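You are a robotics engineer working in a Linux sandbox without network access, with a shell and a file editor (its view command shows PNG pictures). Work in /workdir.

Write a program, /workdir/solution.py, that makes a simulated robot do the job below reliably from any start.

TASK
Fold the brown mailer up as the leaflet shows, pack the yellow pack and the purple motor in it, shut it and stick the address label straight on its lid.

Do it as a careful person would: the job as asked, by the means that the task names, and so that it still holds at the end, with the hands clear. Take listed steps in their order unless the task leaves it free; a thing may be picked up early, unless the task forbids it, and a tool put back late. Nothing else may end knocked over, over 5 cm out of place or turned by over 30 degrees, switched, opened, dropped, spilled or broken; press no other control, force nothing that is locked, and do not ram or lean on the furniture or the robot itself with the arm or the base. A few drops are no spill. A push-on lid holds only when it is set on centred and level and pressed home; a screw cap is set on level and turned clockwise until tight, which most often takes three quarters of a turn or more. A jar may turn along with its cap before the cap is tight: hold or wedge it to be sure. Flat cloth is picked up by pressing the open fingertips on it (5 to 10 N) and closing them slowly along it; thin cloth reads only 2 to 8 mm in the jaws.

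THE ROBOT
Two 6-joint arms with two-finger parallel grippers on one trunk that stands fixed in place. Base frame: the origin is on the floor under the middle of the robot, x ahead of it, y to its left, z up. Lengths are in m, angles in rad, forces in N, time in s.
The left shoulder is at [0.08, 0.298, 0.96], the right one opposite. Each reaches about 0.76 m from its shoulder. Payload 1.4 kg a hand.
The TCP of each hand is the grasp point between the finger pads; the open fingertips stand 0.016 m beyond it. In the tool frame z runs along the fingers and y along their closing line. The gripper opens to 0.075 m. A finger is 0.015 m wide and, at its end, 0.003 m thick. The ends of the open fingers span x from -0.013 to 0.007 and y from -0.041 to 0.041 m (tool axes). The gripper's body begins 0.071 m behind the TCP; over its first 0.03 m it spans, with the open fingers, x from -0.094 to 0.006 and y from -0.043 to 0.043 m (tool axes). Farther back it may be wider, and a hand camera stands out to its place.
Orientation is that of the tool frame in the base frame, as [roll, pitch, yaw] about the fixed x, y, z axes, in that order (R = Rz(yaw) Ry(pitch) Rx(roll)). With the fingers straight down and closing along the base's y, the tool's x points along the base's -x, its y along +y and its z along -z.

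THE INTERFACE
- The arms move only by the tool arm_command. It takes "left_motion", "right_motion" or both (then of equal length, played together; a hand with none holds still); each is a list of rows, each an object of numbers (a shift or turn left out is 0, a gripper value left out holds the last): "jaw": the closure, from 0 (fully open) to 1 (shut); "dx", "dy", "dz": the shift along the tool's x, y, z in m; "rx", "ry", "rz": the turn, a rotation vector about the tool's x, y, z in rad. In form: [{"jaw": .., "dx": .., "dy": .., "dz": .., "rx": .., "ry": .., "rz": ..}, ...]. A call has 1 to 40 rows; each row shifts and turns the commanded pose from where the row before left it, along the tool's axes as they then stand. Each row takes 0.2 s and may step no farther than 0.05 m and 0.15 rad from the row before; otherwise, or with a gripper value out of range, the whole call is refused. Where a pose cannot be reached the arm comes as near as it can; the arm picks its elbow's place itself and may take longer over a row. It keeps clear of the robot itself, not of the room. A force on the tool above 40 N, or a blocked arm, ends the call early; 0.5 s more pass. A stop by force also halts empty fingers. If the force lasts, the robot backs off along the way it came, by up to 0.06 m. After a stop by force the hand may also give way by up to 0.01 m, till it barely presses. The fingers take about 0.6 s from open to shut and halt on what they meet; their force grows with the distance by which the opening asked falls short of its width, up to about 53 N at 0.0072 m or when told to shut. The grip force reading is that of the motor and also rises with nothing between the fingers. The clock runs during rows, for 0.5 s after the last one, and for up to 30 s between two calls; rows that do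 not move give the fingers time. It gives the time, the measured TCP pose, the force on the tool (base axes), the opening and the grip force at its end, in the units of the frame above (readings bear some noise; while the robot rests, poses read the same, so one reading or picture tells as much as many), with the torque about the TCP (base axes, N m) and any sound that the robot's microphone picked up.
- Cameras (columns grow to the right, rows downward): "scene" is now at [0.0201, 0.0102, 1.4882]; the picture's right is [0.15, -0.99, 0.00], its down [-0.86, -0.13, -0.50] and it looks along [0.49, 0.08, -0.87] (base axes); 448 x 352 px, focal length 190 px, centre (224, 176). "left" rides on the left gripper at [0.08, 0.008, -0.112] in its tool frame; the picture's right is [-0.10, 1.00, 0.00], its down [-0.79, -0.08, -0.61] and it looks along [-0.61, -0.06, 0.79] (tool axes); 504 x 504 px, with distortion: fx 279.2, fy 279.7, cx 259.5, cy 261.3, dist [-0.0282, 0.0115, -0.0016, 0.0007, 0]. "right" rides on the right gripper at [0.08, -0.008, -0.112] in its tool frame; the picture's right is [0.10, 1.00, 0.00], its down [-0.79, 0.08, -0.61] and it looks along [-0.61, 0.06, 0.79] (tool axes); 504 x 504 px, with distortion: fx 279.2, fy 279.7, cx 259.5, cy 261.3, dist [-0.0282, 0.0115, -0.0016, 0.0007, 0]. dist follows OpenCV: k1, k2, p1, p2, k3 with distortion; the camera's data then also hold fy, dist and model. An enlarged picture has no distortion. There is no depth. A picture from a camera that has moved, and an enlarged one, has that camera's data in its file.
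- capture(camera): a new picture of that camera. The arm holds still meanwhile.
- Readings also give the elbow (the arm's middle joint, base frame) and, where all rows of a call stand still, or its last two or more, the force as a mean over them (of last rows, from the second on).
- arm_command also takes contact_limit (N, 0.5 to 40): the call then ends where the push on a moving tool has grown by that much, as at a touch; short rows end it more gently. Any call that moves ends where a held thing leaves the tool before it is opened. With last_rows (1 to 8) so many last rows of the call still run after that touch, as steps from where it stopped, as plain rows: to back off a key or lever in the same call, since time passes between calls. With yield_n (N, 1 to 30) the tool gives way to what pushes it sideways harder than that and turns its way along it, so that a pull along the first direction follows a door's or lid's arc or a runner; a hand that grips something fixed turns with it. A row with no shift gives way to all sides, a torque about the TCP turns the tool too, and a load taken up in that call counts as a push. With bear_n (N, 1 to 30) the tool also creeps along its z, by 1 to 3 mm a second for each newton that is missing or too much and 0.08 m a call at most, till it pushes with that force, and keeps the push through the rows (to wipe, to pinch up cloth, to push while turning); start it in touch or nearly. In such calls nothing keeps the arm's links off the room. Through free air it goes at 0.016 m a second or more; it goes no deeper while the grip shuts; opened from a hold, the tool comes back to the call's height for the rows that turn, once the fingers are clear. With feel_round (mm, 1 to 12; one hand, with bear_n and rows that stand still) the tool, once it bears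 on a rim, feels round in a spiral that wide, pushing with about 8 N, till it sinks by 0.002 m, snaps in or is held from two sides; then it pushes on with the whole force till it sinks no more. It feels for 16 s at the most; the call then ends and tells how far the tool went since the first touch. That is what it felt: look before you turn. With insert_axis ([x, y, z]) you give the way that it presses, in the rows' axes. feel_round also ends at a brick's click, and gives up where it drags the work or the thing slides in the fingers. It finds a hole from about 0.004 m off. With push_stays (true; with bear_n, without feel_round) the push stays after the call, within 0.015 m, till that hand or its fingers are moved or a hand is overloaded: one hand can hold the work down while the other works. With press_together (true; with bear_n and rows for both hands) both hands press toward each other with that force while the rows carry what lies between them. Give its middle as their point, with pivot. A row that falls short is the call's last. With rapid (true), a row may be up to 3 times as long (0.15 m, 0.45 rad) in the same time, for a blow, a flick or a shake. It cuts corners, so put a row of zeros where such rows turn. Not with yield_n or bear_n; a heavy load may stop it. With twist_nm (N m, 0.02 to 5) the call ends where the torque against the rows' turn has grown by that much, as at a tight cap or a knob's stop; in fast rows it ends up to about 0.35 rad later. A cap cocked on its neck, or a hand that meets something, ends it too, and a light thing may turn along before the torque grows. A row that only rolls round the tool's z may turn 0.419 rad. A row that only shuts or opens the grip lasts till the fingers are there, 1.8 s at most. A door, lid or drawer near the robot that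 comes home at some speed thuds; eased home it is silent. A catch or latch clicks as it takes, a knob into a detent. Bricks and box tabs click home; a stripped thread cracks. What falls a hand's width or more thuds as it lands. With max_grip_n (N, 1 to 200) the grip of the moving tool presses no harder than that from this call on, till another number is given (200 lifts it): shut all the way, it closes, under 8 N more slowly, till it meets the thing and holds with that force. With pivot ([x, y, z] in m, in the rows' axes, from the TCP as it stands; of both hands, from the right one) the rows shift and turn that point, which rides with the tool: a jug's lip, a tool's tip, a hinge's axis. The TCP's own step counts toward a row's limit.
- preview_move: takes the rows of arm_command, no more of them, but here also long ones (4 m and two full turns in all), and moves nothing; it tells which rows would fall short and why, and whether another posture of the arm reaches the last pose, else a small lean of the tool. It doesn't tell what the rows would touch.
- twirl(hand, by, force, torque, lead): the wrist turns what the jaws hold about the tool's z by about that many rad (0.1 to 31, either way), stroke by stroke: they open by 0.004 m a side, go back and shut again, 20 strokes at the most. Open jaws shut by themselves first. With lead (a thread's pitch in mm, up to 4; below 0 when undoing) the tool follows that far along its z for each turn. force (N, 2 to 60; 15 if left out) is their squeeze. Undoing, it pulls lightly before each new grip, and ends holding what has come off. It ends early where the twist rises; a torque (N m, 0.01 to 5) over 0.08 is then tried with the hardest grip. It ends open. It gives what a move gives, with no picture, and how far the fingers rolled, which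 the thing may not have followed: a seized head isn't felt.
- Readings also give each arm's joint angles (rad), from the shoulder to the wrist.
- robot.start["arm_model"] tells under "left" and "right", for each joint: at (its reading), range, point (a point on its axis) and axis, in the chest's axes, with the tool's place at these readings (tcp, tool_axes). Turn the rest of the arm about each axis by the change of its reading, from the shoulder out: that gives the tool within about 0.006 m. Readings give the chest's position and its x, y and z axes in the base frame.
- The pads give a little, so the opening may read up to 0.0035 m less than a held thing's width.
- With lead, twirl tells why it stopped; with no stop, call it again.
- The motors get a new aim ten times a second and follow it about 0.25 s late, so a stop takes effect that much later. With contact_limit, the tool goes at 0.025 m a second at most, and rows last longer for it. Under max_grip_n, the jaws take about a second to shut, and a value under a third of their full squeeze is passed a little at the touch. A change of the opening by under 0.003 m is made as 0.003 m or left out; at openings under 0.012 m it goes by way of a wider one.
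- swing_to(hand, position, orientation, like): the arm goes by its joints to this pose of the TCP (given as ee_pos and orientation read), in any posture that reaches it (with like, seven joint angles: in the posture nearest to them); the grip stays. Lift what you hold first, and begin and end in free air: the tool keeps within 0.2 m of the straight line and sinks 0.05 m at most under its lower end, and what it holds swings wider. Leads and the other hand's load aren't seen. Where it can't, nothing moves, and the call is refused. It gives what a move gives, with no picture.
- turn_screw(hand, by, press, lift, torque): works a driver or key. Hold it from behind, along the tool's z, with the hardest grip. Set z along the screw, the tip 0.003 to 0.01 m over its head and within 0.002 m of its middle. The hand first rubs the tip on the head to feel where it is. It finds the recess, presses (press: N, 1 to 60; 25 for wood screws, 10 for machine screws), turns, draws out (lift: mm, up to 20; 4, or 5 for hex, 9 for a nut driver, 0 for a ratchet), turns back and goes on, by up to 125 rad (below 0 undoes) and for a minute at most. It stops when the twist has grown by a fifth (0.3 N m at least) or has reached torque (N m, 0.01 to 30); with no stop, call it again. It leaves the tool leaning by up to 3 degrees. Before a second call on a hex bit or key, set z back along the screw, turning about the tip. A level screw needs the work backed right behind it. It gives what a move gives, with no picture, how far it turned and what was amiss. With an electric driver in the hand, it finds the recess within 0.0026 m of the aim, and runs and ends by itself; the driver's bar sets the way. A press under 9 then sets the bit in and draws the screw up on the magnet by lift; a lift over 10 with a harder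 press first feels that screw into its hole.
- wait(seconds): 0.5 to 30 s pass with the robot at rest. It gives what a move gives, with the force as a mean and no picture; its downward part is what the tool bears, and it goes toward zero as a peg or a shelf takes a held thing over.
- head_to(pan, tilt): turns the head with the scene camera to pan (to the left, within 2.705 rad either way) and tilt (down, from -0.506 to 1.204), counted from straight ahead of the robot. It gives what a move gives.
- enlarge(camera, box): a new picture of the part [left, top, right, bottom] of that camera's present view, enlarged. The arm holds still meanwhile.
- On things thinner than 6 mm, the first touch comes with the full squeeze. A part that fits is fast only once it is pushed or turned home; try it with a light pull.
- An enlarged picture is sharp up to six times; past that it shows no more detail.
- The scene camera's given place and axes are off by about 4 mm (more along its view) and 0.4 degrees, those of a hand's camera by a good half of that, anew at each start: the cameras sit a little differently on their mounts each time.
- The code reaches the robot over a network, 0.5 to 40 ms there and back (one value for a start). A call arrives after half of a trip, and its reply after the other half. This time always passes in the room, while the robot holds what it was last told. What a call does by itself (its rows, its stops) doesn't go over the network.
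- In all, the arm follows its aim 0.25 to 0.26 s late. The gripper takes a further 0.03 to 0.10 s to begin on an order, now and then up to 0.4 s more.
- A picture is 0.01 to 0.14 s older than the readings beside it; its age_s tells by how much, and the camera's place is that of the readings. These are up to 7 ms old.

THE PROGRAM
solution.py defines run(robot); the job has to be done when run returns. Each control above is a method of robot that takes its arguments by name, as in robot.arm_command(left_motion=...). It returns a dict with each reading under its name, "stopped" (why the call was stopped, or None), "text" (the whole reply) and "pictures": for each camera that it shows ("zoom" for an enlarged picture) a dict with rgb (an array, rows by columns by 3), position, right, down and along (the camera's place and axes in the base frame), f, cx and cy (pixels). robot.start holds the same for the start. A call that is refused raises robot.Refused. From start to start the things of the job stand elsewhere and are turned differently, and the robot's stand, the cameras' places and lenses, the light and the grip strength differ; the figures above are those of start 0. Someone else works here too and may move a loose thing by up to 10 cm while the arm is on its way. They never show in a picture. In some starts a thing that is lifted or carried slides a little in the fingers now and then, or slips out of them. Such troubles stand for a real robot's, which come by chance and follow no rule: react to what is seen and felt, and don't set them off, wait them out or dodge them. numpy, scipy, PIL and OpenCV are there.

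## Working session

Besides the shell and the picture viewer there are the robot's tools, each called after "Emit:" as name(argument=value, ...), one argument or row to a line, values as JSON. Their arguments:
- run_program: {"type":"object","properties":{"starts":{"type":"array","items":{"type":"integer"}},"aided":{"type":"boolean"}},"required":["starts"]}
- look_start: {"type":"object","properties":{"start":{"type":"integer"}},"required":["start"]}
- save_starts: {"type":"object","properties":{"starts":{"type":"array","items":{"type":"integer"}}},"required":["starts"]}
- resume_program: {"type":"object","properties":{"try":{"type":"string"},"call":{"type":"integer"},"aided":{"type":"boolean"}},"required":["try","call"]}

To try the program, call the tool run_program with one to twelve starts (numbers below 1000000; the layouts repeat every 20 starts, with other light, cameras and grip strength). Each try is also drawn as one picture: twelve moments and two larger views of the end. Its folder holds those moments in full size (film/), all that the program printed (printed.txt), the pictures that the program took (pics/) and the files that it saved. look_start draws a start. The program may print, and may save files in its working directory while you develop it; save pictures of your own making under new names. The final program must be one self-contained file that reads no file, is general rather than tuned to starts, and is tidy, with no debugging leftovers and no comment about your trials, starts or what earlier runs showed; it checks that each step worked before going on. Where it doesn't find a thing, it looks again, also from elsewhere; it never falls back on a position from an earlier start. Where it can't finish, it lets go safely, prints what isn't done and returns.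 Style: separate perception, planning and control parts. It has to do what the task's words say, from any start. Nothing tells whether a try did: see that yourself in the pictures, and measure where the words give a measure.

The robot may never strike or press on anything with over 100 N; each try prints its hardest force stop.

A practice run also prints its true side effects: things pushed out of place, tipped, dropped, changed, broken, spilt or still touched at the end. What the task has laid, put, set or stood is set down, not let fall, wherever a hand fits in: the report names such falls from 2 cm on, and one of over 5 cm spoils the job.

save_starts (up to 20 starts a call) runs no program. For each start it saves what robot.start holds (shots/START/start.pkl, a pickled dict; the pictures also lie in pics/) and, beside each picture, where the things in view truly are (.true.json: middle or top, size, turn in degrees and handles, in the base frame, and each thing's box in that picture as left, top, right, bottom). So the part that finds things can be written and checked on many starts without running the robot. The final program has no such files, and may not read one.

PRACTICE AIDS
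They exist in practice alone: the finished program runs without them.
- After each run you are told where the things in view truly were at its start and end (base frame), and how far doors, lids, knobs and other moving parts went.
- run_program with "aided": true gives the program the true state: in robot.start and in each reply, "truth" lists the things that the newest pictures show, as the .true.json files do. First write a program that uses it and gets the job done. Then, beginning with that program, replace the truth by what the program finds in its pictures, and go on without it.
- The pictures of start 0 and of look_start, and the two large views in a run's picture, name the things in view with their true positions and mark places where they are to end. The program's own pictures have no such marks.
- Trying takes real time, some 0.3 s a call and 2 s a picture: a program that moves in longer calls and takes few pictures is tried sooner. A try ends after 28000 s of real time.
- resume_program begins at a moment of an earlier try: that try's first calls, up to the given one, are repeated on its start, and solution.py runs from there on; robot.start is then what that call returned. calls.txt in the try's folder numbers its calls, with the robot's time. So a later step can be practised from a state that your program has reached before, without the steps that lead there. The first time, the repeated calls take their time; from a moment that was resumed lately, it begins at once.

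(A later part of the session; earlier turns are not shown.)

```bash
cd /workdir && sed -n 1,380p src/i_steps.py
```

```text
# ======================================================================================
# The job, step by step
# ======================================================================================
class Steps:
    def plan(self, what, script_of, ranges_of, dislike=None, hands=HANDS, movable=True):
        """The script for a piece of work, with the working hand and the values that leave the most room.

        Where it is much easier with the mailer elsewhere, the mailer is taken there instead."""
        def best(elsewhere):
            plans = [Plan(self.arms, self.scene, script_of, hand, ranges_of(hand), dislike, self.attempt,
                          self.hints.get((what, hand, self.attempt)), elsewhere) for hand in hands]
            self.hints.update({(what, plan.hand, self.attempt): plan.values for plan in plans})
            return self.chosen(what, min(plans, key=lambda plan: plan.cost), elsewhere)

        here = best(False)
        if movable and here.room < 0.008 + 0.004 * self.attempt and self.relocations[what, self.attempt] < 1 + 2 * (here.room < 0):
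            there = best(True)
            if there.cost < 0.7 * here.cost and there.room > -0.002:
                self.relocations[what, self.attempt] += 1
                self.carry(there.move)
                raise Postponed
        if here.room < -0.002:
            raise NoRoom("no room to " + what)
        return script_of(here.hand, **here.values)

    def perform(self, script):
        self.script = script
        self.hands.sounds.clear()
        self.hands.travel(script.stages[0].ways, self.scene)
        self.check_unmoved()
        legs = []
        stages = [stage for stage in script.stages[1:] if stage.step]
        for stage in stages:
            if stage.free:
                self.hands.travel({hand: w for hand, w in stage.ways.items() if w is not self.hands.way[hand]}, stage.scene, stage.load)
                continue
            legs.append((stage.ways, stage.step))
            if stage.pause is not None or stage.settle or stage is stages[-1]:
                self.hands.follow(legs, **({"max_grip_n": stage.grip} if stage.grip else {}))
                legs, self.scene = [], stage.scene
                if stage.settle:
                    self.hands.settle(script.hand)
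                if stage.pause:
                    self.hands.wait(stage.pause)
                self.note(stage)
                if stage.check:
                    stage.check()

    def home_bearing(self, hand):
        """The direction from the mailer to an arm's foot, in the mailer's frame."""
        u, v, _ = apply(inv(self.scene.box), self.arms[hand].base)
        return np.degrees(np.arctan2(v, u))

    def stance(self, hand, prefix="", tilt=(0, 48)):
        """Ranges of heading, tilt and roll that suit an arm."""
        home = self.home_bearing(hand)
        return {prefix + "heading": (home + 50, home + 310), prefix + "tilt": tilt, prefix + "roll": (home - 125, home + 125)}

    def pin(self, hand, tilt=(-35, 48)):
        """Ranges of heading and tilt for the hand that holds the card down while this one works."""
        home = self.home_bearing(other_than(hand))
        return {"hold_heading": (home + 55, home + 305), "hold_tilt": tilt}

    def gape(self):
        """How wide the jaws come round the front wall, whose place is less sure while the blank can tip."""
        return 0.036 if "back" in self.done else 0.056

    def arrived(self, hand, within, otherwise):
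        def check():
            if np.linalg.norm(self.hands.miss(hand)) > within:
                raise Trouble(otherwise)
        return check

    def gripped(self, hand, what):
        def check():
            if self.hands.opening(hand) < 0.0012:
                raise Trouble(f"the jaws missed the {what}")
        return check

    # ---- front and back wall ---------------------------------------------------------
    def raise_front(self, top=77):
        """Pins the back wall and lifts the front edge with a pad: once, to leave it clear of the board, and once more,
        until the wall slides into the jaws. Then bends both creases far enough for a finger to get under the walls."""
        scene = self.scene.laid_flat()
        forward, start, kink = scene.box[:3, 1], max(scene.angles["back"], 0), max(scene.angles["front"], 0)
        flat, rest = start < 6 and kink < 15, 38

        def tipped(tip, front):
            return scene.but(scene.box @ turn_about(BACK_CREASE, -X * rad(tip)), back=tip, front=front)

        def script_of(hand, scoop_u, tilt, u, flip, skew, hold_u, hold_v, hold_heading, hold_tilt):
            def scoop(tip, squeeze=0.0, depth=0.0, leant=0.0, opening=0.06):
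                R = scene.box[:3, :3] @ rot(vec(rad(tilt), 0, 0)) @ aim(180, leant * skew, 90 + 90 * np.sign(flip))
                return scooping(tipped(tip, 0 if flat else kink), scoop_u, R, opening, squeeze, min(tip / 8, 1.4, squeeze), depth)

            def bending(tip, angle, force=(0, 0, 0)):
                then = tipped(tip, angle)
                return pinching(then.panel("front"), place, 90 + skew, flip).pushing(then.box[:3, :3] @ force), None, then

            place = vec(u, -0.094, 0)
            hold = straddling(scene.box, hold_u, hold_v + 0.032 * abs(cos(hold_heading)), hold_heading, hold_tilt)
            s = Script(hand, tipped(start, kink), ["front", "front_earL", "front_earR"])
            first, depth = (0, 0) if flat else (start, 0.01)
            before = scoop(first, 0, depth).moved(-0.009 * forward)
            self.press_flat(s, before.moved(0.03 * Z), hold, 20, "back")
            s.add(before.moved(0.002 * Z), step=0.012)
            if flat:
                s.via(before.pushing(-8 * Z), pause=0, check=lambda: self.hands.touch_down(hand))
                s.via(before.pushing(-3 * Z))
                s.via(scoop(0).pushing(forward - 4 * Z), step=0.004)
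                s.via(scoop(0).pushing(7 * forward - 5 * Z), hold.pushing(-20 * Z - 3 * forward), pause=0)
                for tip in (0, 1, 4, 10, 20):
                    s.via(scoop(tip, 7), step=0.012)
                s.add(scoop(34, 7), None, tipped(34, 0), step=0.012, pause=0)
                s.via(scoop(20, 3), step=0.03)
                s.via(scoop(14).moved(-0.012 * forward))
                s.via(before.moved(0.001 * Z), pause=0)
            s.via(scoop(first, 6, depth), step=0.004, pause=0)
            for tip in np.linspace(first, max(40 - kink, first), 5):
                s.via(scoop(tip, 6, depth, np.interp(tip, [first + 10, first + 60], [0, 0.8])), step=0.015)
            last = max(56 - kink, first)
            s.add(scoop(last, 4, 0.016, 0.75, 0.04), None, tipped(last, kink), step=0.012, pause=0)
            s.add(bending(58, 24)[0].opened(0.02), hold.pushing(-16 * Z), tipped(58, 24), step=0.012, pause=0)
            s.via(*bending(58, 24), pause=0.5, check=self.gripped(hand, "front wall"))
            s.add(*bending(top, 16, 2.4 * Z), step=0.03, pause=6)
            s.via(*bending(55, 22), step=0.03)
            s.via(None, hold)
            s.add(None, hold.backed(0.02), pause=0)
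            s.via(None, self.aside(other_than(hand)), free=True)
            s.via(*bending(40, 42), step=0.03)
            s.add(*bending(20, 62), step=0.03)
            for angle in (80, 94):
                then = scene.but(back=rest, front=angle)
                s.add(pinching(then.panel("front"), place, 90 + skew, flip).pushing(-3 * Z), None, then, step=0.03)
            s.stages[-1].pause = 2
            done = pinching(scene.but(front=75).panel("front"), place, 90 + skew, flip)
            s.via(done)
            s.via(done.opened(0.05))
            s.via(done.opened(0.05).backed(0.05), None, scene.but(back=rest, front=48), step=0.03)
            return s

        self.perform(self.plan("raise the front wall", script_of, lambda hand: dict(
            scoop_u=(-0.066, 0.066), tilt=(7, 9), u=(-0.062, 0.062), flip=(-1, 1), skew=(-48, 48), hold_u=(-0.068, 0.068), hold_v=(0.078, 0.108),
            **self.pin(hand)), lambda scoop_u, u, hold_u, skew, **_:
            0.15 * abs(scoop_u - hold_u) + 0.1 * abs(scoop_u - u) + 0.01 * (abs(u) < 0.028) + 0.01 * (abs(scoop_u) < 0.022) + 1e-4 * abs(skew), movable=False))

    def press_flat(self, script, work, hold, force, panel="base"):
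        """Stages that set the holding fingers on a panel, which may stand tipped, and press it down."""
        pressed, ends = script.scene, apply(hold.T, [(0, y * hold.opening / 2, TIP[2]) for y in (-1, 1)])
        rise = apply(self.scene.panel(panel) @ inv(pressed.panel(panel)), ends) - ends
        rise = np.where(rise[..., 0, 2:] > rise[..., 1, 2:], rise[..., 0, :], rise[..., 1, :])
        script.add(work, hold.moved(rise + 0.03 * Z), self.scene)
        script.via(None, hold.moved(rise + 0.004 * Z), step=0.015)
        script.via(None, hold.moved(0.002 * Z), step=0.012)
        script.via(None, hold.pushing(-force * Z), pressed, pause=0)

    def sweep(self, script, name, at, angles, away, dwell, or_else=lambda angle: ()):
        """Stages in which shut fingers bend a crease through these angles, hold it there and let it spring back."""
        scene, start, top = script.scene, angles[0], angles[-1]
        end = SET_SHARE * top
        script.add(at(start))
        for k, angle in enumerate(angles[1:], 1):
            script.add(at(angle, np.clip((angle - start) / 30, 0, 1)), None, scene.but(**{name: angle}),
                       pause=dwell if angle == top else None)
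            for angles_then in or_else(angle):
                script.or_else(**angles_then)
        for angle in np.linspace(top, end - 8, 5)[1:]:
            script.via(at(angle), step=0.03)
        script.add(at(end - 8).backed(away), None, scene.but(**{name: end}), step=0.03)

    def crease_front(self, top=144):
        """Bends the front wall right over, so that it springs back to upright."""
        scene = self.scene.laid_flat()
        angles = np.linspace(scene.angles["front"] - 4, top, 7)

        def script_of(hand, u, heading, tilt, roll, follow, hold_u, hold_v, hold_heading, hold_tilt):
            def at(angle, load=0.0):
                R = scene.box[:3, :3] @ rot(-X * rad(follow * (angle - top))[..., None]) @ aim(heading, tilt, roll)
                return sweeping(scene.but(front=angle).panel("front"), FRONT_AND_EARS, -side * u, -0.103, R,
                                load * np.interp(angle, [125, top], [3.8, 11]))
            side, s = self.arms[hand].side, Script(hand, scene, ["front"])
            hold = straddling(scene.box, side * hold_u, hold_v - 0.022 * abs(cos(hold_heading)), hold_heading, hold_tilt, 0.04)
            self.press_flat(s, at(angles[0]).backed(0.04), hold, 20)
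            self.sweep(s, "front", at, angles, 0.04, 12)
            s.via(None, hold)
            s.via(None, hold.moved(0.05 * Z))
            return s

        self.perform(self.plan("fold the front wall", script_of, lambda hand: dict(
            u=(0.022, 0.065), follow=(0, 0.4), hold_u=(-0.02, 0.07), hold_v=(0.03, 0.043), **self.stance(hand, tilt=(10, 55)),
            **self.pin(hand)),
            lambda u, hold_u, heading, tilt, **_: 0.15 * (u + hold_u) + 3e-4 * np.maximum(30 - tilt * sin(heading), 0)))

    def crease_back(self, top=147):
        """Bends the back wall right over, by the lid and at last by its own rim, so that it springs back to upright."""
        scene = self.scene.laid_flat()
        angles = np.r_[np.linspace(scene.angles["back"] - 4, 95, 4), 110, 122, 133]

        def script_of(hand, first_u, last_u, first_v, last_v, follow, heading, tilt, roll, hold_u, hold_heading, hold_tilt, **last):
            def at(angle, load=0.0, slid=0.0):
                stance = between((heading, tilt, roll), last.values(), slid)
                R = scene.box[:3, :3] @ rot(X * rad((1 - slid) * follow * (angle - top))[..., None]) @ aim(*stance)
                u, v = between((first_u, first_v), (last_u, last_v), np.interp(angle, [angles[0], 100], [0, 1]))
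                v = v + slid * (0.106 - v)
                return sweeping(scene.but(back=angle).panel("lid"), LID_AND_WINGS, -side * u, v, R, load * 0.24 / (v - 0.0515))
            side, s = self.arms[hand].side, Script(hand, scene, ["lid", "back", "wingL", "wingR"])
            hold = straddling(scene.box, side * hold_u, 0, hold_heading, hold_tilt, 0.072)
            self.press_flat(s, at(angles[0]).backed(0.07), hold, 22)
            s.add(at(angles[0]))
            for angle in angles[1:]:
                w, then = at(angle, np.clip((angle - angles[0]) / 30, 0, 1)), scene.but(back=angle)
                s.add(sparing_wing(w, then, "RL"[int(side > 0)]), None, then)
            for slid in (0.5, 1):
                w = at(131, 0.9, slid)
                s.add(w.pushing(w.force - 0.45 * np.linalg.norm(w.force, axis=-1)[..., None] * s.scene.panel("back")[:3, 1]))
            bent = at(top, 0, 1).pushing(scene.box[:3, :3] @ [0, -3.8, -11.4])
            s.add(bent, None, scene.but(back=top), pause=0, check=lambda: self.bear_on(hand, bent, scene.but(back=top).panel("back")[:3, 1]))
            s.via(at(133, 1, 1), step=0.03)
            s.via(at(133, 1, 0.5), step=0.03)
            for angle in np.linspace(133, 72, 5):
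                s.via(at(angle, 0.5 * (angle > 100)), step=0.03)
            s.add(at(72).backed(0.07), None, scene.but(back=80), step=0.03)
            s.via(None, hold)
            s.via(None, hold.moved(0.05 * Z))
            return s

        self.perform(self.plan("fold the back wall", script_of, lambda hand: dict(
            first_u=(0.05, 0.095), last_u=(0, 0.062), first_v=(0.165, 0.19), last_v=(0.16, 0.2), follow=(0, 0.5), hold_u=(0.14, 0.195),
            **self.stance(hand, tilt=(30, 70)), **self.pin(hand, (-48, 48)), **self.stance(hand, "last_", (0, 50))),
            lambda first_u, last_u, last_v, hold_u, heading, roll, last_heading, last_roll, **_:
            0.15 * first_u + 0.02 * (last_u + hold_u) / (last_v - 0.05) + 2e-5 * (abs(heading - last_heading) + abs(roll - last_roll))))

    def bear_on(self, hand, w, outward, torque=0.82):
        """Keeps a torque on the back wall, wherever on it the fingers have come to lie."""
        for _ in range(3):
            lever = 0.0545 + self.hands.miss(hand) @ outward
            self.hands.go(hand, w.pushing(unit(w.force) * torque / max(lever, 0.05) + np.clip(500 * (0.05 - lever), 0, 6) * outward))
            self.hands.wait(4)
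            self.note("bear")

    # ---- ears and side walls ---------------------------------------------------------
    def hold_front(self, script, work, hold_u, hold_skew, hold_flip, upright=88):
        """Stages that take the front wall in the jaws, set it upright and press it on the board; gives the last ones."""
        scene = script.scene
        place = vec(self.arms[script.hand].side * hold_u, -0.094, 0)
        grip, hold = (pinching(scene.but(front=angle).panel("front"), place, 90 + hold_skew, hold_flip)
                      for angle in (scene.angles["front"], upright))
        script.touched = {**script.touched, other_than(script.hand): ["front"]}
        around = grip.opened(self.gape())
        script.add(work, around.backed(0.045))
        script.add(None, around, pause=0)
        script.via(None, grip, pause=0.5, check=self.gripped(other_than(script.hand), "front wall"))
        script.via(None, hold.pushing(-12 * Z), scene.but(front=upright), pause=0)
        return hold, grip, around, around.backed(0.05)

    HOLD_FRONT = dict(hold_u=(0.028, 0.055), hold_skew=(-50, 50), hold_flip=(-1, 1))

    def fold_ear(self, wall, tag, top=156):
        """Pushes an ear in until it nearly lies on its wall, so that it springs back to square."""
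        scene, name = self.scene.laid_flat(), wall + "_ear" + tag
        side, end = 1 if tag == "R" else -1, 1 if wall == "back" else -1
        angles = np.linspace(scene.angles[name] - 10, top, 8)
        leant = scene.angles["back"]
        parts = [part * (side, end) for part in (rectangle(0.105, 0.127, 0.0545, 0.082 if wall == "back" else 0.099),
                                                 rectangle(0.06, 0.095, 0.0515, 0.1165), rectangle(0.08, 0.127, 0.092, 0.105))]

        def script_of(hand, v, heading, tilt, roll, last_heading, last_tilt, last_roll, turn_at, **hold):
            def at(angle, load=0.0):
                stance = between((heading, tilt, roll), (last_heading, last_tilt, last_roll), np.clip(0.5 + (angle - turn_at) / 130, 0, 1))
                then = scene.but(front=88, back=np.interp(angle, [80, 130], [leant + 6, 66]), **{name: angle})
                risen = np.interp(angle, [0, 80], [-0.003, 0.005]) * (wall == "back")
                return sweeping(then.panel(name), OUTLINES[name], side * 0.115, end * (v + risen), scene.box[:3, :3] @ aim(*stance), load * 2.3,
                                parts[:2 + (wall == "back")])
            s = Script(hand, scene, [name])
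            release = self.hold_front(s, at(angles[0]).backed(0.06), **hold)
            self.sweep(s, name, at, angles, 0.07, 2, lambda angle: [{"back": 91 if angle < 110 else 60}][:wall == "back"])
            for w in release:
                s.via(None, w)
            return s

        self.perform(self.plan("fold the " + name, script_of, lambda hand: dict(
            **self.HOLD_FRONT, **self.stance(hand, tilt=(0, 58)), **self.stance(hand, "last_"), turn_at=(50, 100), v=(0.067, 0.074)),
            lambda v, heading, roll, last_heading, last_roll, tilt, last_tilt, **_:
            0.05 * v + 1e-5 * (abs(heading - last_heading) + abs(roll - last_roll) + tilt + last_tilt), [HANDS[side > 0]]))

    def set_back_wall(self, goal):
        """The back crease has some friction: a push on a wing, from behind or from the front, sets the wall's lean."""
        scene = self.scene.laid_flat()
        face = np.sign(goal - scene.angles["back"])
        start, goal = scene.angles["back"] - 9 * face, goal + face * min(1 + 2 * self.attempt, 4)
        by_flat_wing = [hand for hand, tag in zip(HANDS, "LR") if abs(scene.angles["wing" + tag]) < 30]

        def script_of(hand, u, heading, tilt, roll, **hold):
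            def at(angle, push=0.0):
                frame = scene.but(back=angle).panel(wing) @ np.diag([face, 1, face, 1])
                return sweeping(frame, OUTLINES[wing] * (face, 1), face * side * u, 0.172, scene.box[:3, :3] @ aim(heading, tilt, roll), push)
            side = -self.arms[hand].side
            wing = "wing" + "LR"[int(side > 0)]
            s = Script(hand, scene, [wing])
            release = self.hold_front(s, at(start).backed(0.05), **hold)
            s.add(at(start))
            s.add(at(goal, 0.5), None, s.scene.but(back=goal), step=0.008, pause=1)
            s.add(at(goal - 13 * face), step=0.006)
            s.add(at(goal - 13 * face).backed(0.05))
            for w in release:
                s.via(None, w)
            return s

        self.perform(self.plan("set the back wall's lean", script_of, lambda hand: dict(
            **self.HOLD_FRONT, u=(0.1, 0.115), **self.stance(hand, tilt=(20, 70))), lambda u, **_: 0.1 * u, by_flat_wing or HANDS))

    def roll_side(self, tag):
        """Tips the mailer to get a finger under a side flap, stands the flap against the ears and rolls it over them:
        one finger bends the inner wall down while the other backs the outer wall, until the tab clicks home."""
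        scene, side = self.scene.laid_flat(), 1 if tag == "R" else -1
        box, inward = scene.box, -side * scene.box[:3, 0]
        names = [part + tag for part in ("outer", "top", "inner")]
        rest, kink = scene.angles[names[0]], scene.angles[names[1]] + scene.angles[names[2]]
        first = max(rest, 24)
        flat = rest + kink / 2 < first
        tipping = box @ pose(0.016 * Z) @ turn_about(-side * 0.083 * X, -side * Y * rad(8)) @ inv(box)

        def script_of(hand, v, lean, first_lean, first_across, across, **hold):
            def bent(outer, over):
                return s.scene.but(box, **dict(zip(names, (outer, min(0.7 * over, 90), max(0.3 * over, over - 90)))))

            def pushed(outer, over, load=1.0):
                tilt, leant = between((first_across, first_lean), (across, lean), np.interp(outer + over - kink, [62, 102], [0, 1]))
                shut = sweeping(bent(outer, over).panel(names[2]), OUTLINES[names[2]], side * 0.199, v,
                                box[:3, :3] @ leaning(-side * tilt, leant), load * np.interp(over, [kink, kink + 50], [1.2, 2.8]))
                return with_one_finger(shut, np.interp(outer + over - kink, [36, 67], [0.012, 0.07]), inward)

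            def straddled(over, gap, tilt, lever):
                tip = apply(panel_pose(names[2], bent(90, over).angles), vec(side * (0.155 + lever), 0, -CARD / 2))
                opening = (0.0845 + gap - side * tip[0]) / cos(tilt)
                R = leaning(-side * tilt, lean)
                return way(box, vec(tip[0], v, tip[2]), R, opening, pad(R, opening, side * X), -(2 + sin(over)) * Z)

            def cupped(outer, load=1.0):
                tilt, leant = between((first_across + 4, first_lean), (across, lean), np.interp(outer, [50, 90], [0, 1]))
                R, wall = leaning(-side * tilt, leant), fold(names[0], outer)
                return way(box, apply(wall, vec(side * 0.131, v, -CARD / 2)), R, 0.07, pad(R, 0.07, -side * X), 2.5 * load * wall[:3, 2])

            def stand_up():
                under = pushed(first - 0.1 * kink, kink - 5 - 0.1 * kink, 0)
                if flat:
                    s.via(None, held)
                    s.add(under.moved(-0.04 * inward), Way(tipping @ held.T), s.scene.but(tipping @ box))
                    s.add(under)
                    s.add(pushed(first, kink + 10), held.pushing(-2 * Z), bent(first, kink + 10), step=0.008, pause=0)
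                else:
                    s.add(under)
                s.via(None, held.pushing(-12 * Z), pause=0)
                for outer in np.linspace(first, 91, 5)[1:]:
                    s.add(pushed(outer, kink + 12), None, bent(outer, kink + 12))
                for over in (45, 70, 88):
                    if over > kink + 12:
                        s.add(pushed(90, over), None, bent(90, over), step=0.012)

            def stand_up_again():
                s.add(cupped(rest - 10, 0))
                for outer in np.linspace(rest, 91, 4):
                    s.add(cupped(outer), None, s.scene.but(**{names[0]: outer}), step=0.008)

            def roll_over():
                for over, gap, tilt, lever in ((112, 0.004, 18, 0.036), (130, 0.004, 10, 0.041), (150, 0.003, 3, 0.046)):
                    s.add(straddled(over, gap, tilt, lever), None, bent(90, over), step=0.008)
                s.stages[-1].pause, s.stages[-1].check = 0, self.arrived(hand, 0.02, "the fingers did not get round the side wall")
                s.via(straddled(160, 0.002, 0, 0.049), pause=0)
                s.via(straddled(168, 0.001, -2, 0.052), pause=0)

            s = Script(hand, scene, names + ["front_ear" + tag, "back_ear" + tag])
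            home = straddled(180, 0.001, -3, 0.05)
            if self.rolled(tag):
                begin, phases = home.opened(0.034).backed(0.075), [lambda: s.add(home.opened(0.034).backed(0))]
            elif kink > 80:
                begin, phases = cupped(rest - 10).backed(0.05), [stand_up_again, roll_over]
            else:
```

```bash
cd /workdir && sed -n 381,730p src/i_steps.py
```

```text
                begin, phases = pushed(first - 0.1 * kink, kink - 5 - 0.1 * kink).moved(0.02 * Z - 0.04 * inward), [stand_up, roll_over]
            release = self.hold_front(s, begin, **hold)
            held = release[0]
            for phase in phases:
                phase()
            s.via(home.opened(0.014), pause=0)
            s.add(home.opened(0.009), None, bent(90, 180), step=0.004, pause=0, check=lambda: self.stroke_home(hand, tag, home, inward))
            clear = home.opened(0.03).moved(0.01 * inward)
            s.via(clear, pause=0)
            s.add(clear.backed(0.095), pause=0)
            for w in release:
                s.via(None, w)
            return s

        self.perform(self.plan("roll the side wall", script_of, lambda hand: dict(
            v=(-0.025, 0.005), lean=(0, 45), first_lean=(0, 35), first_across=(45, 58), across=(25, 40), **self.HOLD_FRONT),
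            lambda v, lean, **_: 0.1 * abs(v) + 1e-4 * lean, [HANDS[side > 0]]))

    def stroke_home(self, hand, tag, home, inward):
        """The inner finger pushes the inner wall out over its slot and strokes it down, until the tab clicks."""
        for side in "LR":
            self.done.discard("seated" + side)
            self.attempts["seat_side", (side,)] = 0
        top, low = home.opened(0.018), home.opened(0.018).moved(-0.006 * Z)
        for push in (6, 8, 10):
            self.hands.go(hand, top, top.pushing(-push * inward), low.pushing(-push * (inward + 0.6 * Z)), step=0.003)
            self.note("stroke")
            self.hands.go(hand, low.pushing(-4 * (inward + Z)))
            self.note("eased")
            if self.clicked(tag):
                return
            self.hands.go(hand, low.moved(0.002 * inward), top.moved(0.002 * inward))

    def clicked(self, tag):
        if "click" in self.hands.sounds:
            self.done.add(tag)
        return tag in self.done

    def seat_side(self, tag):
        """Presses on the top of a rolled side wall, which sends its tab right home."""
        scene, side = self.scene.laid_flat(), 1 if tag == "R" else -1

        def script_of(hand, v, tilt, flip):
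            R = aim(90, tilt, 90 + 90 * np.sign(flip))
            on = way(scene.box, vec(side * 0.079, v, 0.068), R)
            s = Script(hand, scene, [part + tag for part in ("outer", "top", "inner", "front_ear", "back_ear")])
            s.add(on.moved(0.03 * Z))
            s.add(on.moved(0.003 * Z), step=0.012, pause=0)
            s.via(on.pushing(-15 * Z), pause=0.5, check=self.arrived(hand, 0.012, "the fingers missed the side wall"))
            s.via(on)
            s.via(on.moved(0.04 * Z))
            return s

        self.perform(self.plan("seat the side wall", script_of, lambda hand: dict(v=(-0.02, 0.0), tilt=(0, 25), flip=(-1, 1)),
                               lambda v, tilt, **_: 0.1 * abs(v) + 1e-4 * tilt, [HANDS[side > 0]]))
        self.done.add("seated" + tag)
        self.clicked(tag)

    # ---- moving the mailer -----------------------------------------------------------
    def turn_blank(self):
        """Pins the flat blank at one point and pushes it round that point by an edge, toward a handier pose."""
        scene, goal = self.scene, handy_place(self.scene, 0.315)

        def turning(pivot_u, pivot_v, swing, **_):
            return turn_about(apply(scene.box, vec(pivot_u, pivot_v, 0)), vec(0, 0, rad(swing)))

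        def script_of(hand, edge, pivot_u, pivot_v, swing, heading, tilt, roll, follow, hold_heading, hold_tilt):
            def at(share, away=0.0):
                R = aim(heading - share * follow * swing, tilt, roll - share * follow * swing)
                place = point + out * (tip_reach(R, out) + away)[..., None] + vec(0, 0, tip_reach(R, Z) - CARD / 2)
                return way(turning(pivot_u, pivot_v, share * swing) @ scene.box, place, R, force=-3 * Z)
            point, out = np.moveaxis(PUSHED_EDGES[np.int32(edge)], -2, 0)
            pivot, hold = vec(pivot_u, pivot_v, 0), straddling(scene.box, pivot_u, pivot_v, hold_heading, hold_tilt, 0)
            before, *after = (scene.room_to_move(turning(pivot_u, pivot_v, share * swing).reshape(-1, 4, 4)) for share in np.linspace(0, 1, 12))
            hold.room = np.min([-np.min([beyond(part, pivot) for part in BLANK_BARS], 0), 0.25 * np.sign(swing) * np.cross(out, point - pivot)[..., 2] - 0.018,
                                np.squeeze(np.min(after, 0) + 0.008 - np.minimum(before, 0.004))], 0)
            s = Script(hand, scene)
            s.via(at(0, 0.008).moved(0.03 * Z), hold.moved(0.03 * Z))
            s.add(at(0, 0.008).moved(0.002 * Z), hold, step=0.012, pause=0)
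            s.via(at(0, 0.008), hold.pushing(-8 * Z), pause=0)
            for share in np.linspace(0, 1, 7):
                s.add(at(share), step=0.012)
            s.via(at(1, 0.008).moved(0.002 * Z), hold, pause=0)
            s.via(at(1, 0.008).moved(0.04 * Z), hold.moved(0.04 * Z), scene.but(turning(pivot_u, pivot_v, swing) @ scene.box))
            return s

        self.perform(self.plan("turn the blank", script_of, lambda hand: dict(
            edge=(0, len(PUSHED_EDGES) - 0.01), pivot_u=(-0.2, 0.2), pivot_v=(-0.1, 0.26), swing=(-80, 80), follow=(0, 1),
            **self.stance(hand, tilt=(0, 35)), **self.pin(hand)), lambda **values: 8 * awkwardness(turning(**values) @ scene.box, goal), movable=False))

    def carry(self, move):
        """Slides the mailer by its front wall as far along a displacement as one grip allows."""
        scene, goal = self.scene, move @ self.scene.box

        def script_of(hand, u, skew, flip):
            def holding(share, lift=0.0):
                then = scene.with_mailer_moved(shifted(blend(scene.box, goal, part * share), lift * Z) @ inv(scene.box))
                return pinching(then.panel("front"), vec(u, -0.094, 0), 90 + skew, flip), None, then
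            grip, end = holding(0)[0], holding(1)[0]
            s = Script(hand, scene, ["front"])
            s.add(grip.opened(self.gape()).backed(0.045))
            s.add(grip.opened(self.gape()), pause=0)
            s.via(grip, pause=0.5, check=self.gripped(hand, "front wall"))
            for share in np.linspace(0, 1, 4):
                s.add(*holding(share, 0.006))
            s.via(*holding(1), pause=0)
            s.add(end.opened(self.gape()))
            s.add(end.opened(self.gape()).backed(0.05))
            return s

        for part in (1, 0.6, 0.3):
            with suppress(NoRoom):
                return self.perform(self.plan("move the mailer", script_of, lambda hand: dict(u=(-0.06, 0.06), skew=(-50, 50), flip=(-1, 1)),
                                              lambda u, skew, **_: 0.01 * (abs(u) < 0.028) + 0.02 * abs(u) + 2e-5 * abs(skew), movable=False))
        raise NoRoom("no room to move the mailer")

    # ---- the goods -------------------------------------------------------------------
    def move_item(self, name, goal, turns, inside):
        """Takes the pack or the motor and sets it down at a pose, turned by an angle out of a range."""
        scene, item = self.scene, ITEMS[name]
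        start, rest = scene.blocks[name][0], scene.placed(name, None)

        def script_of(hand, quarter, tilt, lean, turn, about):
            every = 2 if inside else item["every"]
            quarter = np.floor(quarter / every) * every
            width = np.max(item["widths"][np.int32(quarter) % 2])

            def holding(frame, lean, spare):
                R = rot(vec(0, 0, quarter * np.pi / 2)) @ rot(vec(0, rad(tilt), 0)) @ rot(vec(rad(lean), 0, 0)) @ aim(0, 0, 0)
                w = way(frame, item["grip"], R, min(width + spare, FULL_OPENING), TIP - 0.005 * Z)
                spared = np.vstack([block_points(*block, 0.008) for block in rest.blocks.values()])
                w.room = np.minimum(0.012 + hand_room(w.T, apply(frame, item["spared"]), width, False).min(-1),
                                    0.004 + hand_room(w.T, spared, w.opening, False).min(-1))
                return w

            end = goal @ pose(R=rot(vec(0, 0, rad(turn + item["alike"] * (about > 0)))))
            grip, held, put = holding(start, lean, 0.028), holding(start, 0 * lean, 0), holding(end, 0 * lean, 0.006)
            s = Script(hand, rest, anchored=True)
            s.add(grip.backed(0.06))
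            s.via(grip.backed(0.05), pause=0, check=lambda: self.confirm(hand, name, start))
            s.add(grip, step=0.012, settle=True)
            s.via(grip.opened(0), pause=0.5, grip=item["squeeze"], check=self.gripped(hand, name))
            s.add(held.opened(0).moved(0.02 * Z), step=0.008, pause=0)
            s.anchored = not inside
            s.add(put.opened(0).moved((0.085 if inside else 0.02) * Z), free=True, load=(inv(held.T) @ start, SIZES[name]))
            s.via(put.opened(0).moved(0.007 * Z), step=0.012, settle=True)
            s.via(put.opened(0).pushing(-1.5 * Z), step=0.004, pause=0)
            s.add(put, pause=0)
            if inside and name == "pack":
                tips, u, v = apply(put.T, TIP), scene.box[:3, 0], scene.box[:3, 1]
                put = Way(turn_about(tips, -v * rad(15)) @ put.T, width + 0.01).moved(0.022 * u + 0.002 * Z)
                s.add(put, step=0.006)
            s.add(put.moved(0.08 * Z), step=0.015, pause=0, grip=200)
            s.via(scene=scene.placed(name, goal @ pose(0.018 * (inside and name == "pack") * -Y)))
            return s

        script = self.plan("move the " + name, script_of, lambda hand: dict(
            quarter=(0, 3.99), tilt=(-58, 58), lean=(-22, 22), turn=turns, about=(-1, 1)),
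            lambda lean, tilt, turn, **_: 5e-4 * abs(lean) + 3e-5 * abs(tilt) + 3e-5 * abs(turn), ["left"], False)
        try:
            self.perform(script)
        except Trouble:
            if self.hands.holds_something(script.hand):
                grip, _, lifted = (stage.ways[script.hand] for stage in script.stages[2:5])
                self.hands.travel({script.hand: lifted}, rest, script.stages[5].load)
                self.hands.go(script.hand, lifted.moved(-0.02 * Z), grip, step=0.005)
            self.scene = scene
            raise

    def park(self, name):
        """Sets an item down where the left hand reaches it well and it is in the way of nothing."""
        self.find_closely(name)
        scene, (low, high) = self.scene, np.sort(self.scene.board, 0)[[0, -1]]
        P = np.stack(np.meshgrid(*np.linspace(low, high, 60).T[:2], scene.floor + (SIZES[name][2] - CARD) / 2), -1).reshape(-1, 3)
        others = cdist(P, [T[:3, 3] for other, (T, _) in scene.blocks.items() if other != name]).min(1)
        reach = np.linalg.norm((P - self.arms["left"].base)[:, :2], axis=1)
        short = [(0.17 - scene.off_mailer(P)), 3 * (0.05 - scene.on_board(P)), 3 * (0.11 - others), 2 * (np.abs(reach - 0.35) - 0.08)]
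        self.move_item(name, pose(P[np.argmin(np.maximum(short, 0).sum(0) - 0.02 * P[:, 1])], scene.box[:3, :3] @ rot(Z * rad(ITEMS[name]["seat"][2]))),
                       (-70, 70), False)

    def pack(self, name):
        """Brings the mailer to where it can be filled, shut and labelled, and puts an item in."""
        goal = handy_place(self.scene, 0.27)
        if not self.attempt and np.abs(apply(goal, PANEL_CORNERS["base"]) - apply(self.scene.box, PANEL_CORNERS["base"])).max() > 0.025:
            self.carry(goal @ inv(self.scene.box))
            raise Postponed
        self.find_closely(name)
        u, v, yaw = ITEMS[name]["seat"]
        try:
            self.move_item(name, self.scene.box @ pose([u, v, (CARD + SIZES[name][2]) / 2], rot(Z * rad(yaw))), ITEMS[name]["turns"], True)
        except NoRoom:
            self.park(name)

    # ---- the lid ---------------------------------------------------------------------
    def fold_tuck(self, top=92):
        """Takes the tuck flap in the jaws and turns it over about its crease, bearing down on the upright lid."""
        scene = self.scene
        start = scene.angles["tuck"]

        def script_of(hand, u, slant, flip, reach):
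            def at(angle, load=0.0):
                then = scene.but(tuck=angle)
                w = pinching(then.panel("tuck"), vec(side * u, 0.216 + reach, 0), -90 - side * slant, flip)
                hinge = apply(inv(w.T) @ then.panel("tuck"), np.array([0, 0.21, 0]))
                return Way(w.T, 0, hinge, -load * then.panel("lid")[:3, 1]), None, then
            side, s = -self.arms[hand].side, Script(hand, scene, ["tuck"])
            grip = at(start)[0].opened(0.03)
            s.add(grip.backed(0.04))
            s.add(grip, pause=0)
            s.via(grip.opened(0), pause=0.5, check=self.gripped(hand, "tuck flap"))
            for angle in np.linspace(start, top, 6):
                s.add(*at(angle, 4))
            s.stages[-1].pause = 8
            s.via(*at(SET_SHARE * top, 1))
            done = at(SET_SHARE * top)[0].opened(0.03)
            s.via(done)
            s.add(done.backed(0.05))
            return s

        self.perform(self.plan("fold the tuck flap", script_of, lambda hand: dict(
            u=(0, 0.04), slant=(0, 60), flip=(-1, 1), reach=(0.025, 0.038))))

    def fold_wing(self, tag, top=166):
        """Pushes a wing over until it lies on the lid, so that it springs back to a little past square."""
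        scene, name, side = self.scene, "wing" + tag, 1 if tag == "R" else -1
        angles = np.linspace(scene.angles[name] - 10, top, 8)
        parts = [part * (side, 1) for part in (rectangle(0.102, 0.128, 0.145, 0.185), rectangle(0.05, 0.092, 0.1165, 0.216))]

        def script_of(hand, v, heading, tilt, roll, last_heading, last_tilt, last_roll, turn_at, **hold):
            def at(angle, load=0.0):
                stance = between((heading, tilt, roll), (last_heading, last_tilt, last_roll), np.clip(0.5 + (angle - turn_at) / 130, 0, 1))
                then = scene.but(lid=scene.angles["lid"] + 8 * load * cos(angle), **{name: angle})
                return sweeping(then.panel(name), OUTLINES[name], side * 0.112, v, scene.box[:3, :3] @ aim(*stance), load * 3, parts)
            s = Script(hand, scene, [name])
            release = self.hold_front(s, at(angles[0]).backed(0.06), **hold, upright=scene.angles["front"])
            self.sweep(s, name, at, angles, 0.07, 8)
            for w in release:
                s.via(None, w)
            return s

        self.perform(self.plan("fold the " + name, script_of, lambda hand: dict(
            **self.HOLD_FRONT, **self.stance(hand, tilt=(0, 70)), **self.stance(hand, "last_", (0, 75)), turn_at=(50, 110), v=(0.162, 0.172)),
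            lambda v, heading, roll, last_heading, last_roll, tilt, last_tilt, **_:
            0.1 * (v - 0.16) + 1e-5 * (abs(heading - last_heading) + abs(roll - last_roll) + tilt + last_tilt), [HANDS[side > 0]]))

    def shut_lid(self, bent=116):
        """Sets the open jaws astride the tuck's crease: one finger keeps the tuck bent while the other brings the lid
        down, until the tuck is inside the front wall."""
        scene = self.scene
        start, rest = scene.angles["lid"], scene.angles["tuck"]

        def script_of(hand, u, across, flip, first_lean):
            def tool(lean, opening, direction):
                R = rot(vec(rad(first_lean + lean), 0, 0)) @ aim(0, across, 90 + 90 * np.sign(flip))
                return R, opening, pad(R, opening, direction) + vec(TIP_HALF_WIDTH * np.clip(-7 * R[..., 2, 0], -1, 1), 0, 0)

            def astride(lid, tuck, load=1.0, lever=0.038):
                turn, then = 0.8 * np.clip(lid - 22, 0, 35), scene.but(lid=lid, tuck=tuck)
                under, tip = panel_pose("lid", then.angles), apply(panel_pose("tuck", then.angles), vec(0, 0.216 + lever, -CARD / 2))
                reach = (apply(inv(under), tip)[2] + CARD / 2) / cos(lid - np.mean(first_lean) - turn)
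                force = load * vec(0, min(4.2 * sin(lid), 2.2), -max(4.2 * cos(lid), 3.2))
                return way(scene.box, tip + vec(u, 0, 0), *tool(turn, reach if tuck > 95 else 0.055, Y), force), None, then

            def pressing(lid, turn, opening, force):
                then = scene.but(lid=lid, tuck=100)
                under = panel_pose("lid", then.angles)
                return way(scene.box, apply(under, vec(u, 0.18, -CARD / 2)), *tool(turn, opening, -Y), -force * Z), None, then

            s = Script(hand, scene, ["tuck", "lid", "wingL", "wingR", "front"])
            if start < 60:
                s.add(astride(start, rest - 10, 0, 0.043)[0].moved(0.03 * Z))
                s.add(*astride(start, rest, 0, 0.043), step=0.01)
                s.add(*astride(min(start + 6, 48), 92, 0.8, 0.04), step=0.01)
                for lid in (22, 34, 45, 56, 66):
                    s.add(*astride(max(lid, min(start + 6, 48)), bent), step=0.008)
            else:
                s.add(pressing(start - 20, 20, 0.044, 0)[0])
            s.add(*pressing(74, 20, 0.044, 5), step=0.004)
            s.add(*pressing(82, 14, 0.05, 5), step=0.004)
            s.add(*pressing(90, 8, 0.056, 6), step=0.004)
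            s.add(*pressing(90, 8, 0.056, 12), pause=5)
            s.via(pressing(90, 8, 0.056, 0)[0], pause=0)
            s.via(pressing(90, 0, FULL_OPENING, 0)[0].moved(0.1 * Z), None, scene.but(lid=90, tuck=90))
            return s

        self.perform(self.plan("shut the lid", script_of, lambda hand: dict(
            u=(-0.025, 0.025), across=(-35, 35), flip=(-1, 1), first_lean=(-8, 5)),
            lambda u, across, first_lean, **_: 0.1 * abs(u) + 2e-4 * abs(across) + 2e-4 * abs(first_lean + 4)))

    # ---- the label -------------------------------------------------------------------
    def stick_label(self):
        """Takes the label by the end that stands out of the feeder, peels it off and lays it on the lid, far end first."""
        self.find_closely("feeder")
        scene, label, hinge = self.scene, self.scene.blocks["feeder"][0] @ LABEL_ON_FEEDER, np.array([0, -0.012, 0])
        goal = scene.box @ LABEL_SEAT

        def script_of(hand, u, slant, skew, flip, last_slant, hold_heading, hold_tilt):
            def holding(frame, slant, lift=0.0, ahead=0.0):
                frame = frame @ pose([0, ahead, lift]) @ turn_about(hinge, vec(-rad(slant), 0, 0))
                return pinching(frame, place, 90 + skew, flip)
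            place = vec(u, -0.031, 0)
            grip = pinching(label @ turn_about(place, vec(-rad(slant), 0, 0)), place, 90 + skew, flip, 0.03)
            hold = straddling(goal @ pose(-CARD / 2 * Z), 0, 0.02, hold_heading, hold_tilt, 0.02)
            s = Script(hand, scene, ["feeder", "lid"], ["lid"])
            s.add(grip.backed(0.05))
            s.via(grip.backed(0.04), pause=0, check=lambda: self.confirm(hand, "feeder", scene.blocks["feeder"][0]))
            s.add(grip, step=0.01, settle=True)
            s.via(grip.opened(0.016))
            s.via(holding(label, slant), step=0.005, pause=0.5)
            s.add(holding(label, slant, 0.03, 0.004), step=0.005)
            s.add(holding(label, slant, 0.085, 0.02), step=0.008, pause=0, check=lambda: self.done.add("label"))
            s.add(holding(goal, last_slant, 0.08), step=0.02)
            s.via(holding(goal, last_slant, 0.055 * sin(np.mean(last_slant)) + 0.008, 0.006), step=0.01, settle=True)
            laid = holding(goal, last_slant)
            s.add(laid, step=0.005, pause=0)
            s.add(None, hold.moved(0.04 * Z), free=True)
            s.add(None, hold.moved(0.002 * Z), step=0.01, pause=0)
            s.add(None, hold.pushing(-8 * Z), pause=0)
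            below = Way(laid.T, 0.014, pad(laid.T[..., :3, :3], 0.014, Z))
            below = below.moved(apply(laid.T, TIP) - laid.T[..., :3, 3] - turned(laid.T[..., :3, :3], below.point))
            s.via(below, pause=0)
            s.add(below.moved(-0.03 * goal[:3, 1]), step=0.004, pause=0)
            s.add(below.moved(-0.03 * goal[:3, 1]).backed(0.03), hold)
            s.via(None, hold.moved(0.05 * Z))
            return s

        self.perform(self.plan("stick the label on", script_of, lambda hand: dict(
            u=(-0.015, 0.015), slant=(15, 55), skew=(-60, 60), flip=(-1, 1), last_slant=(20, 50), **self.pin(hand, (0, 48))),
            lambda u, slant, skew, last_slant, **_: 0.1 * abs(u) + 2e-4 * (slant + last_slant) + 1e-4 * abs(skew), ["right"], False))

    def smooth_label(self):
        """Presses the label on, row by row from its far end, and with it the lid home."""
        scene = self.scene
        label = scene.box @ pose(np.r_[apply(inv(scene.box), self.label[:3, 3])[:2], LABEL_SEAT[2, 3]])

        def script_of(hand, tilt, flip):
            s = Script(hand, scene, ["lid"])
            for v in np.linspace(0.03, -0.032, 5):
                R = aim(90, tilt, 90 * np.sign(flip))
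                on = way(label, vec(0, v, tip_reach(R, Z)), R, 0.036)
                s.add(on.moved((0.025 if s.stages else 0.04) * Z))
                s.via(on.moved(0.002 * Z), step=0.01, pause=0)
                s.via(on.pushing(-12 * Z), pause=0.5)
                s.via(on)
                s.via(on.moved(0.025 * Z))
            return s

        self.perform(self.plan("press the label on", script_of, lambda hand: dict(tilt=(-10, 35), flip=(-1, 1)),
                               lambda tilt, **_: 1e-4 * abs(tilt), movable=False))
        self.done.add("smoothed")
```

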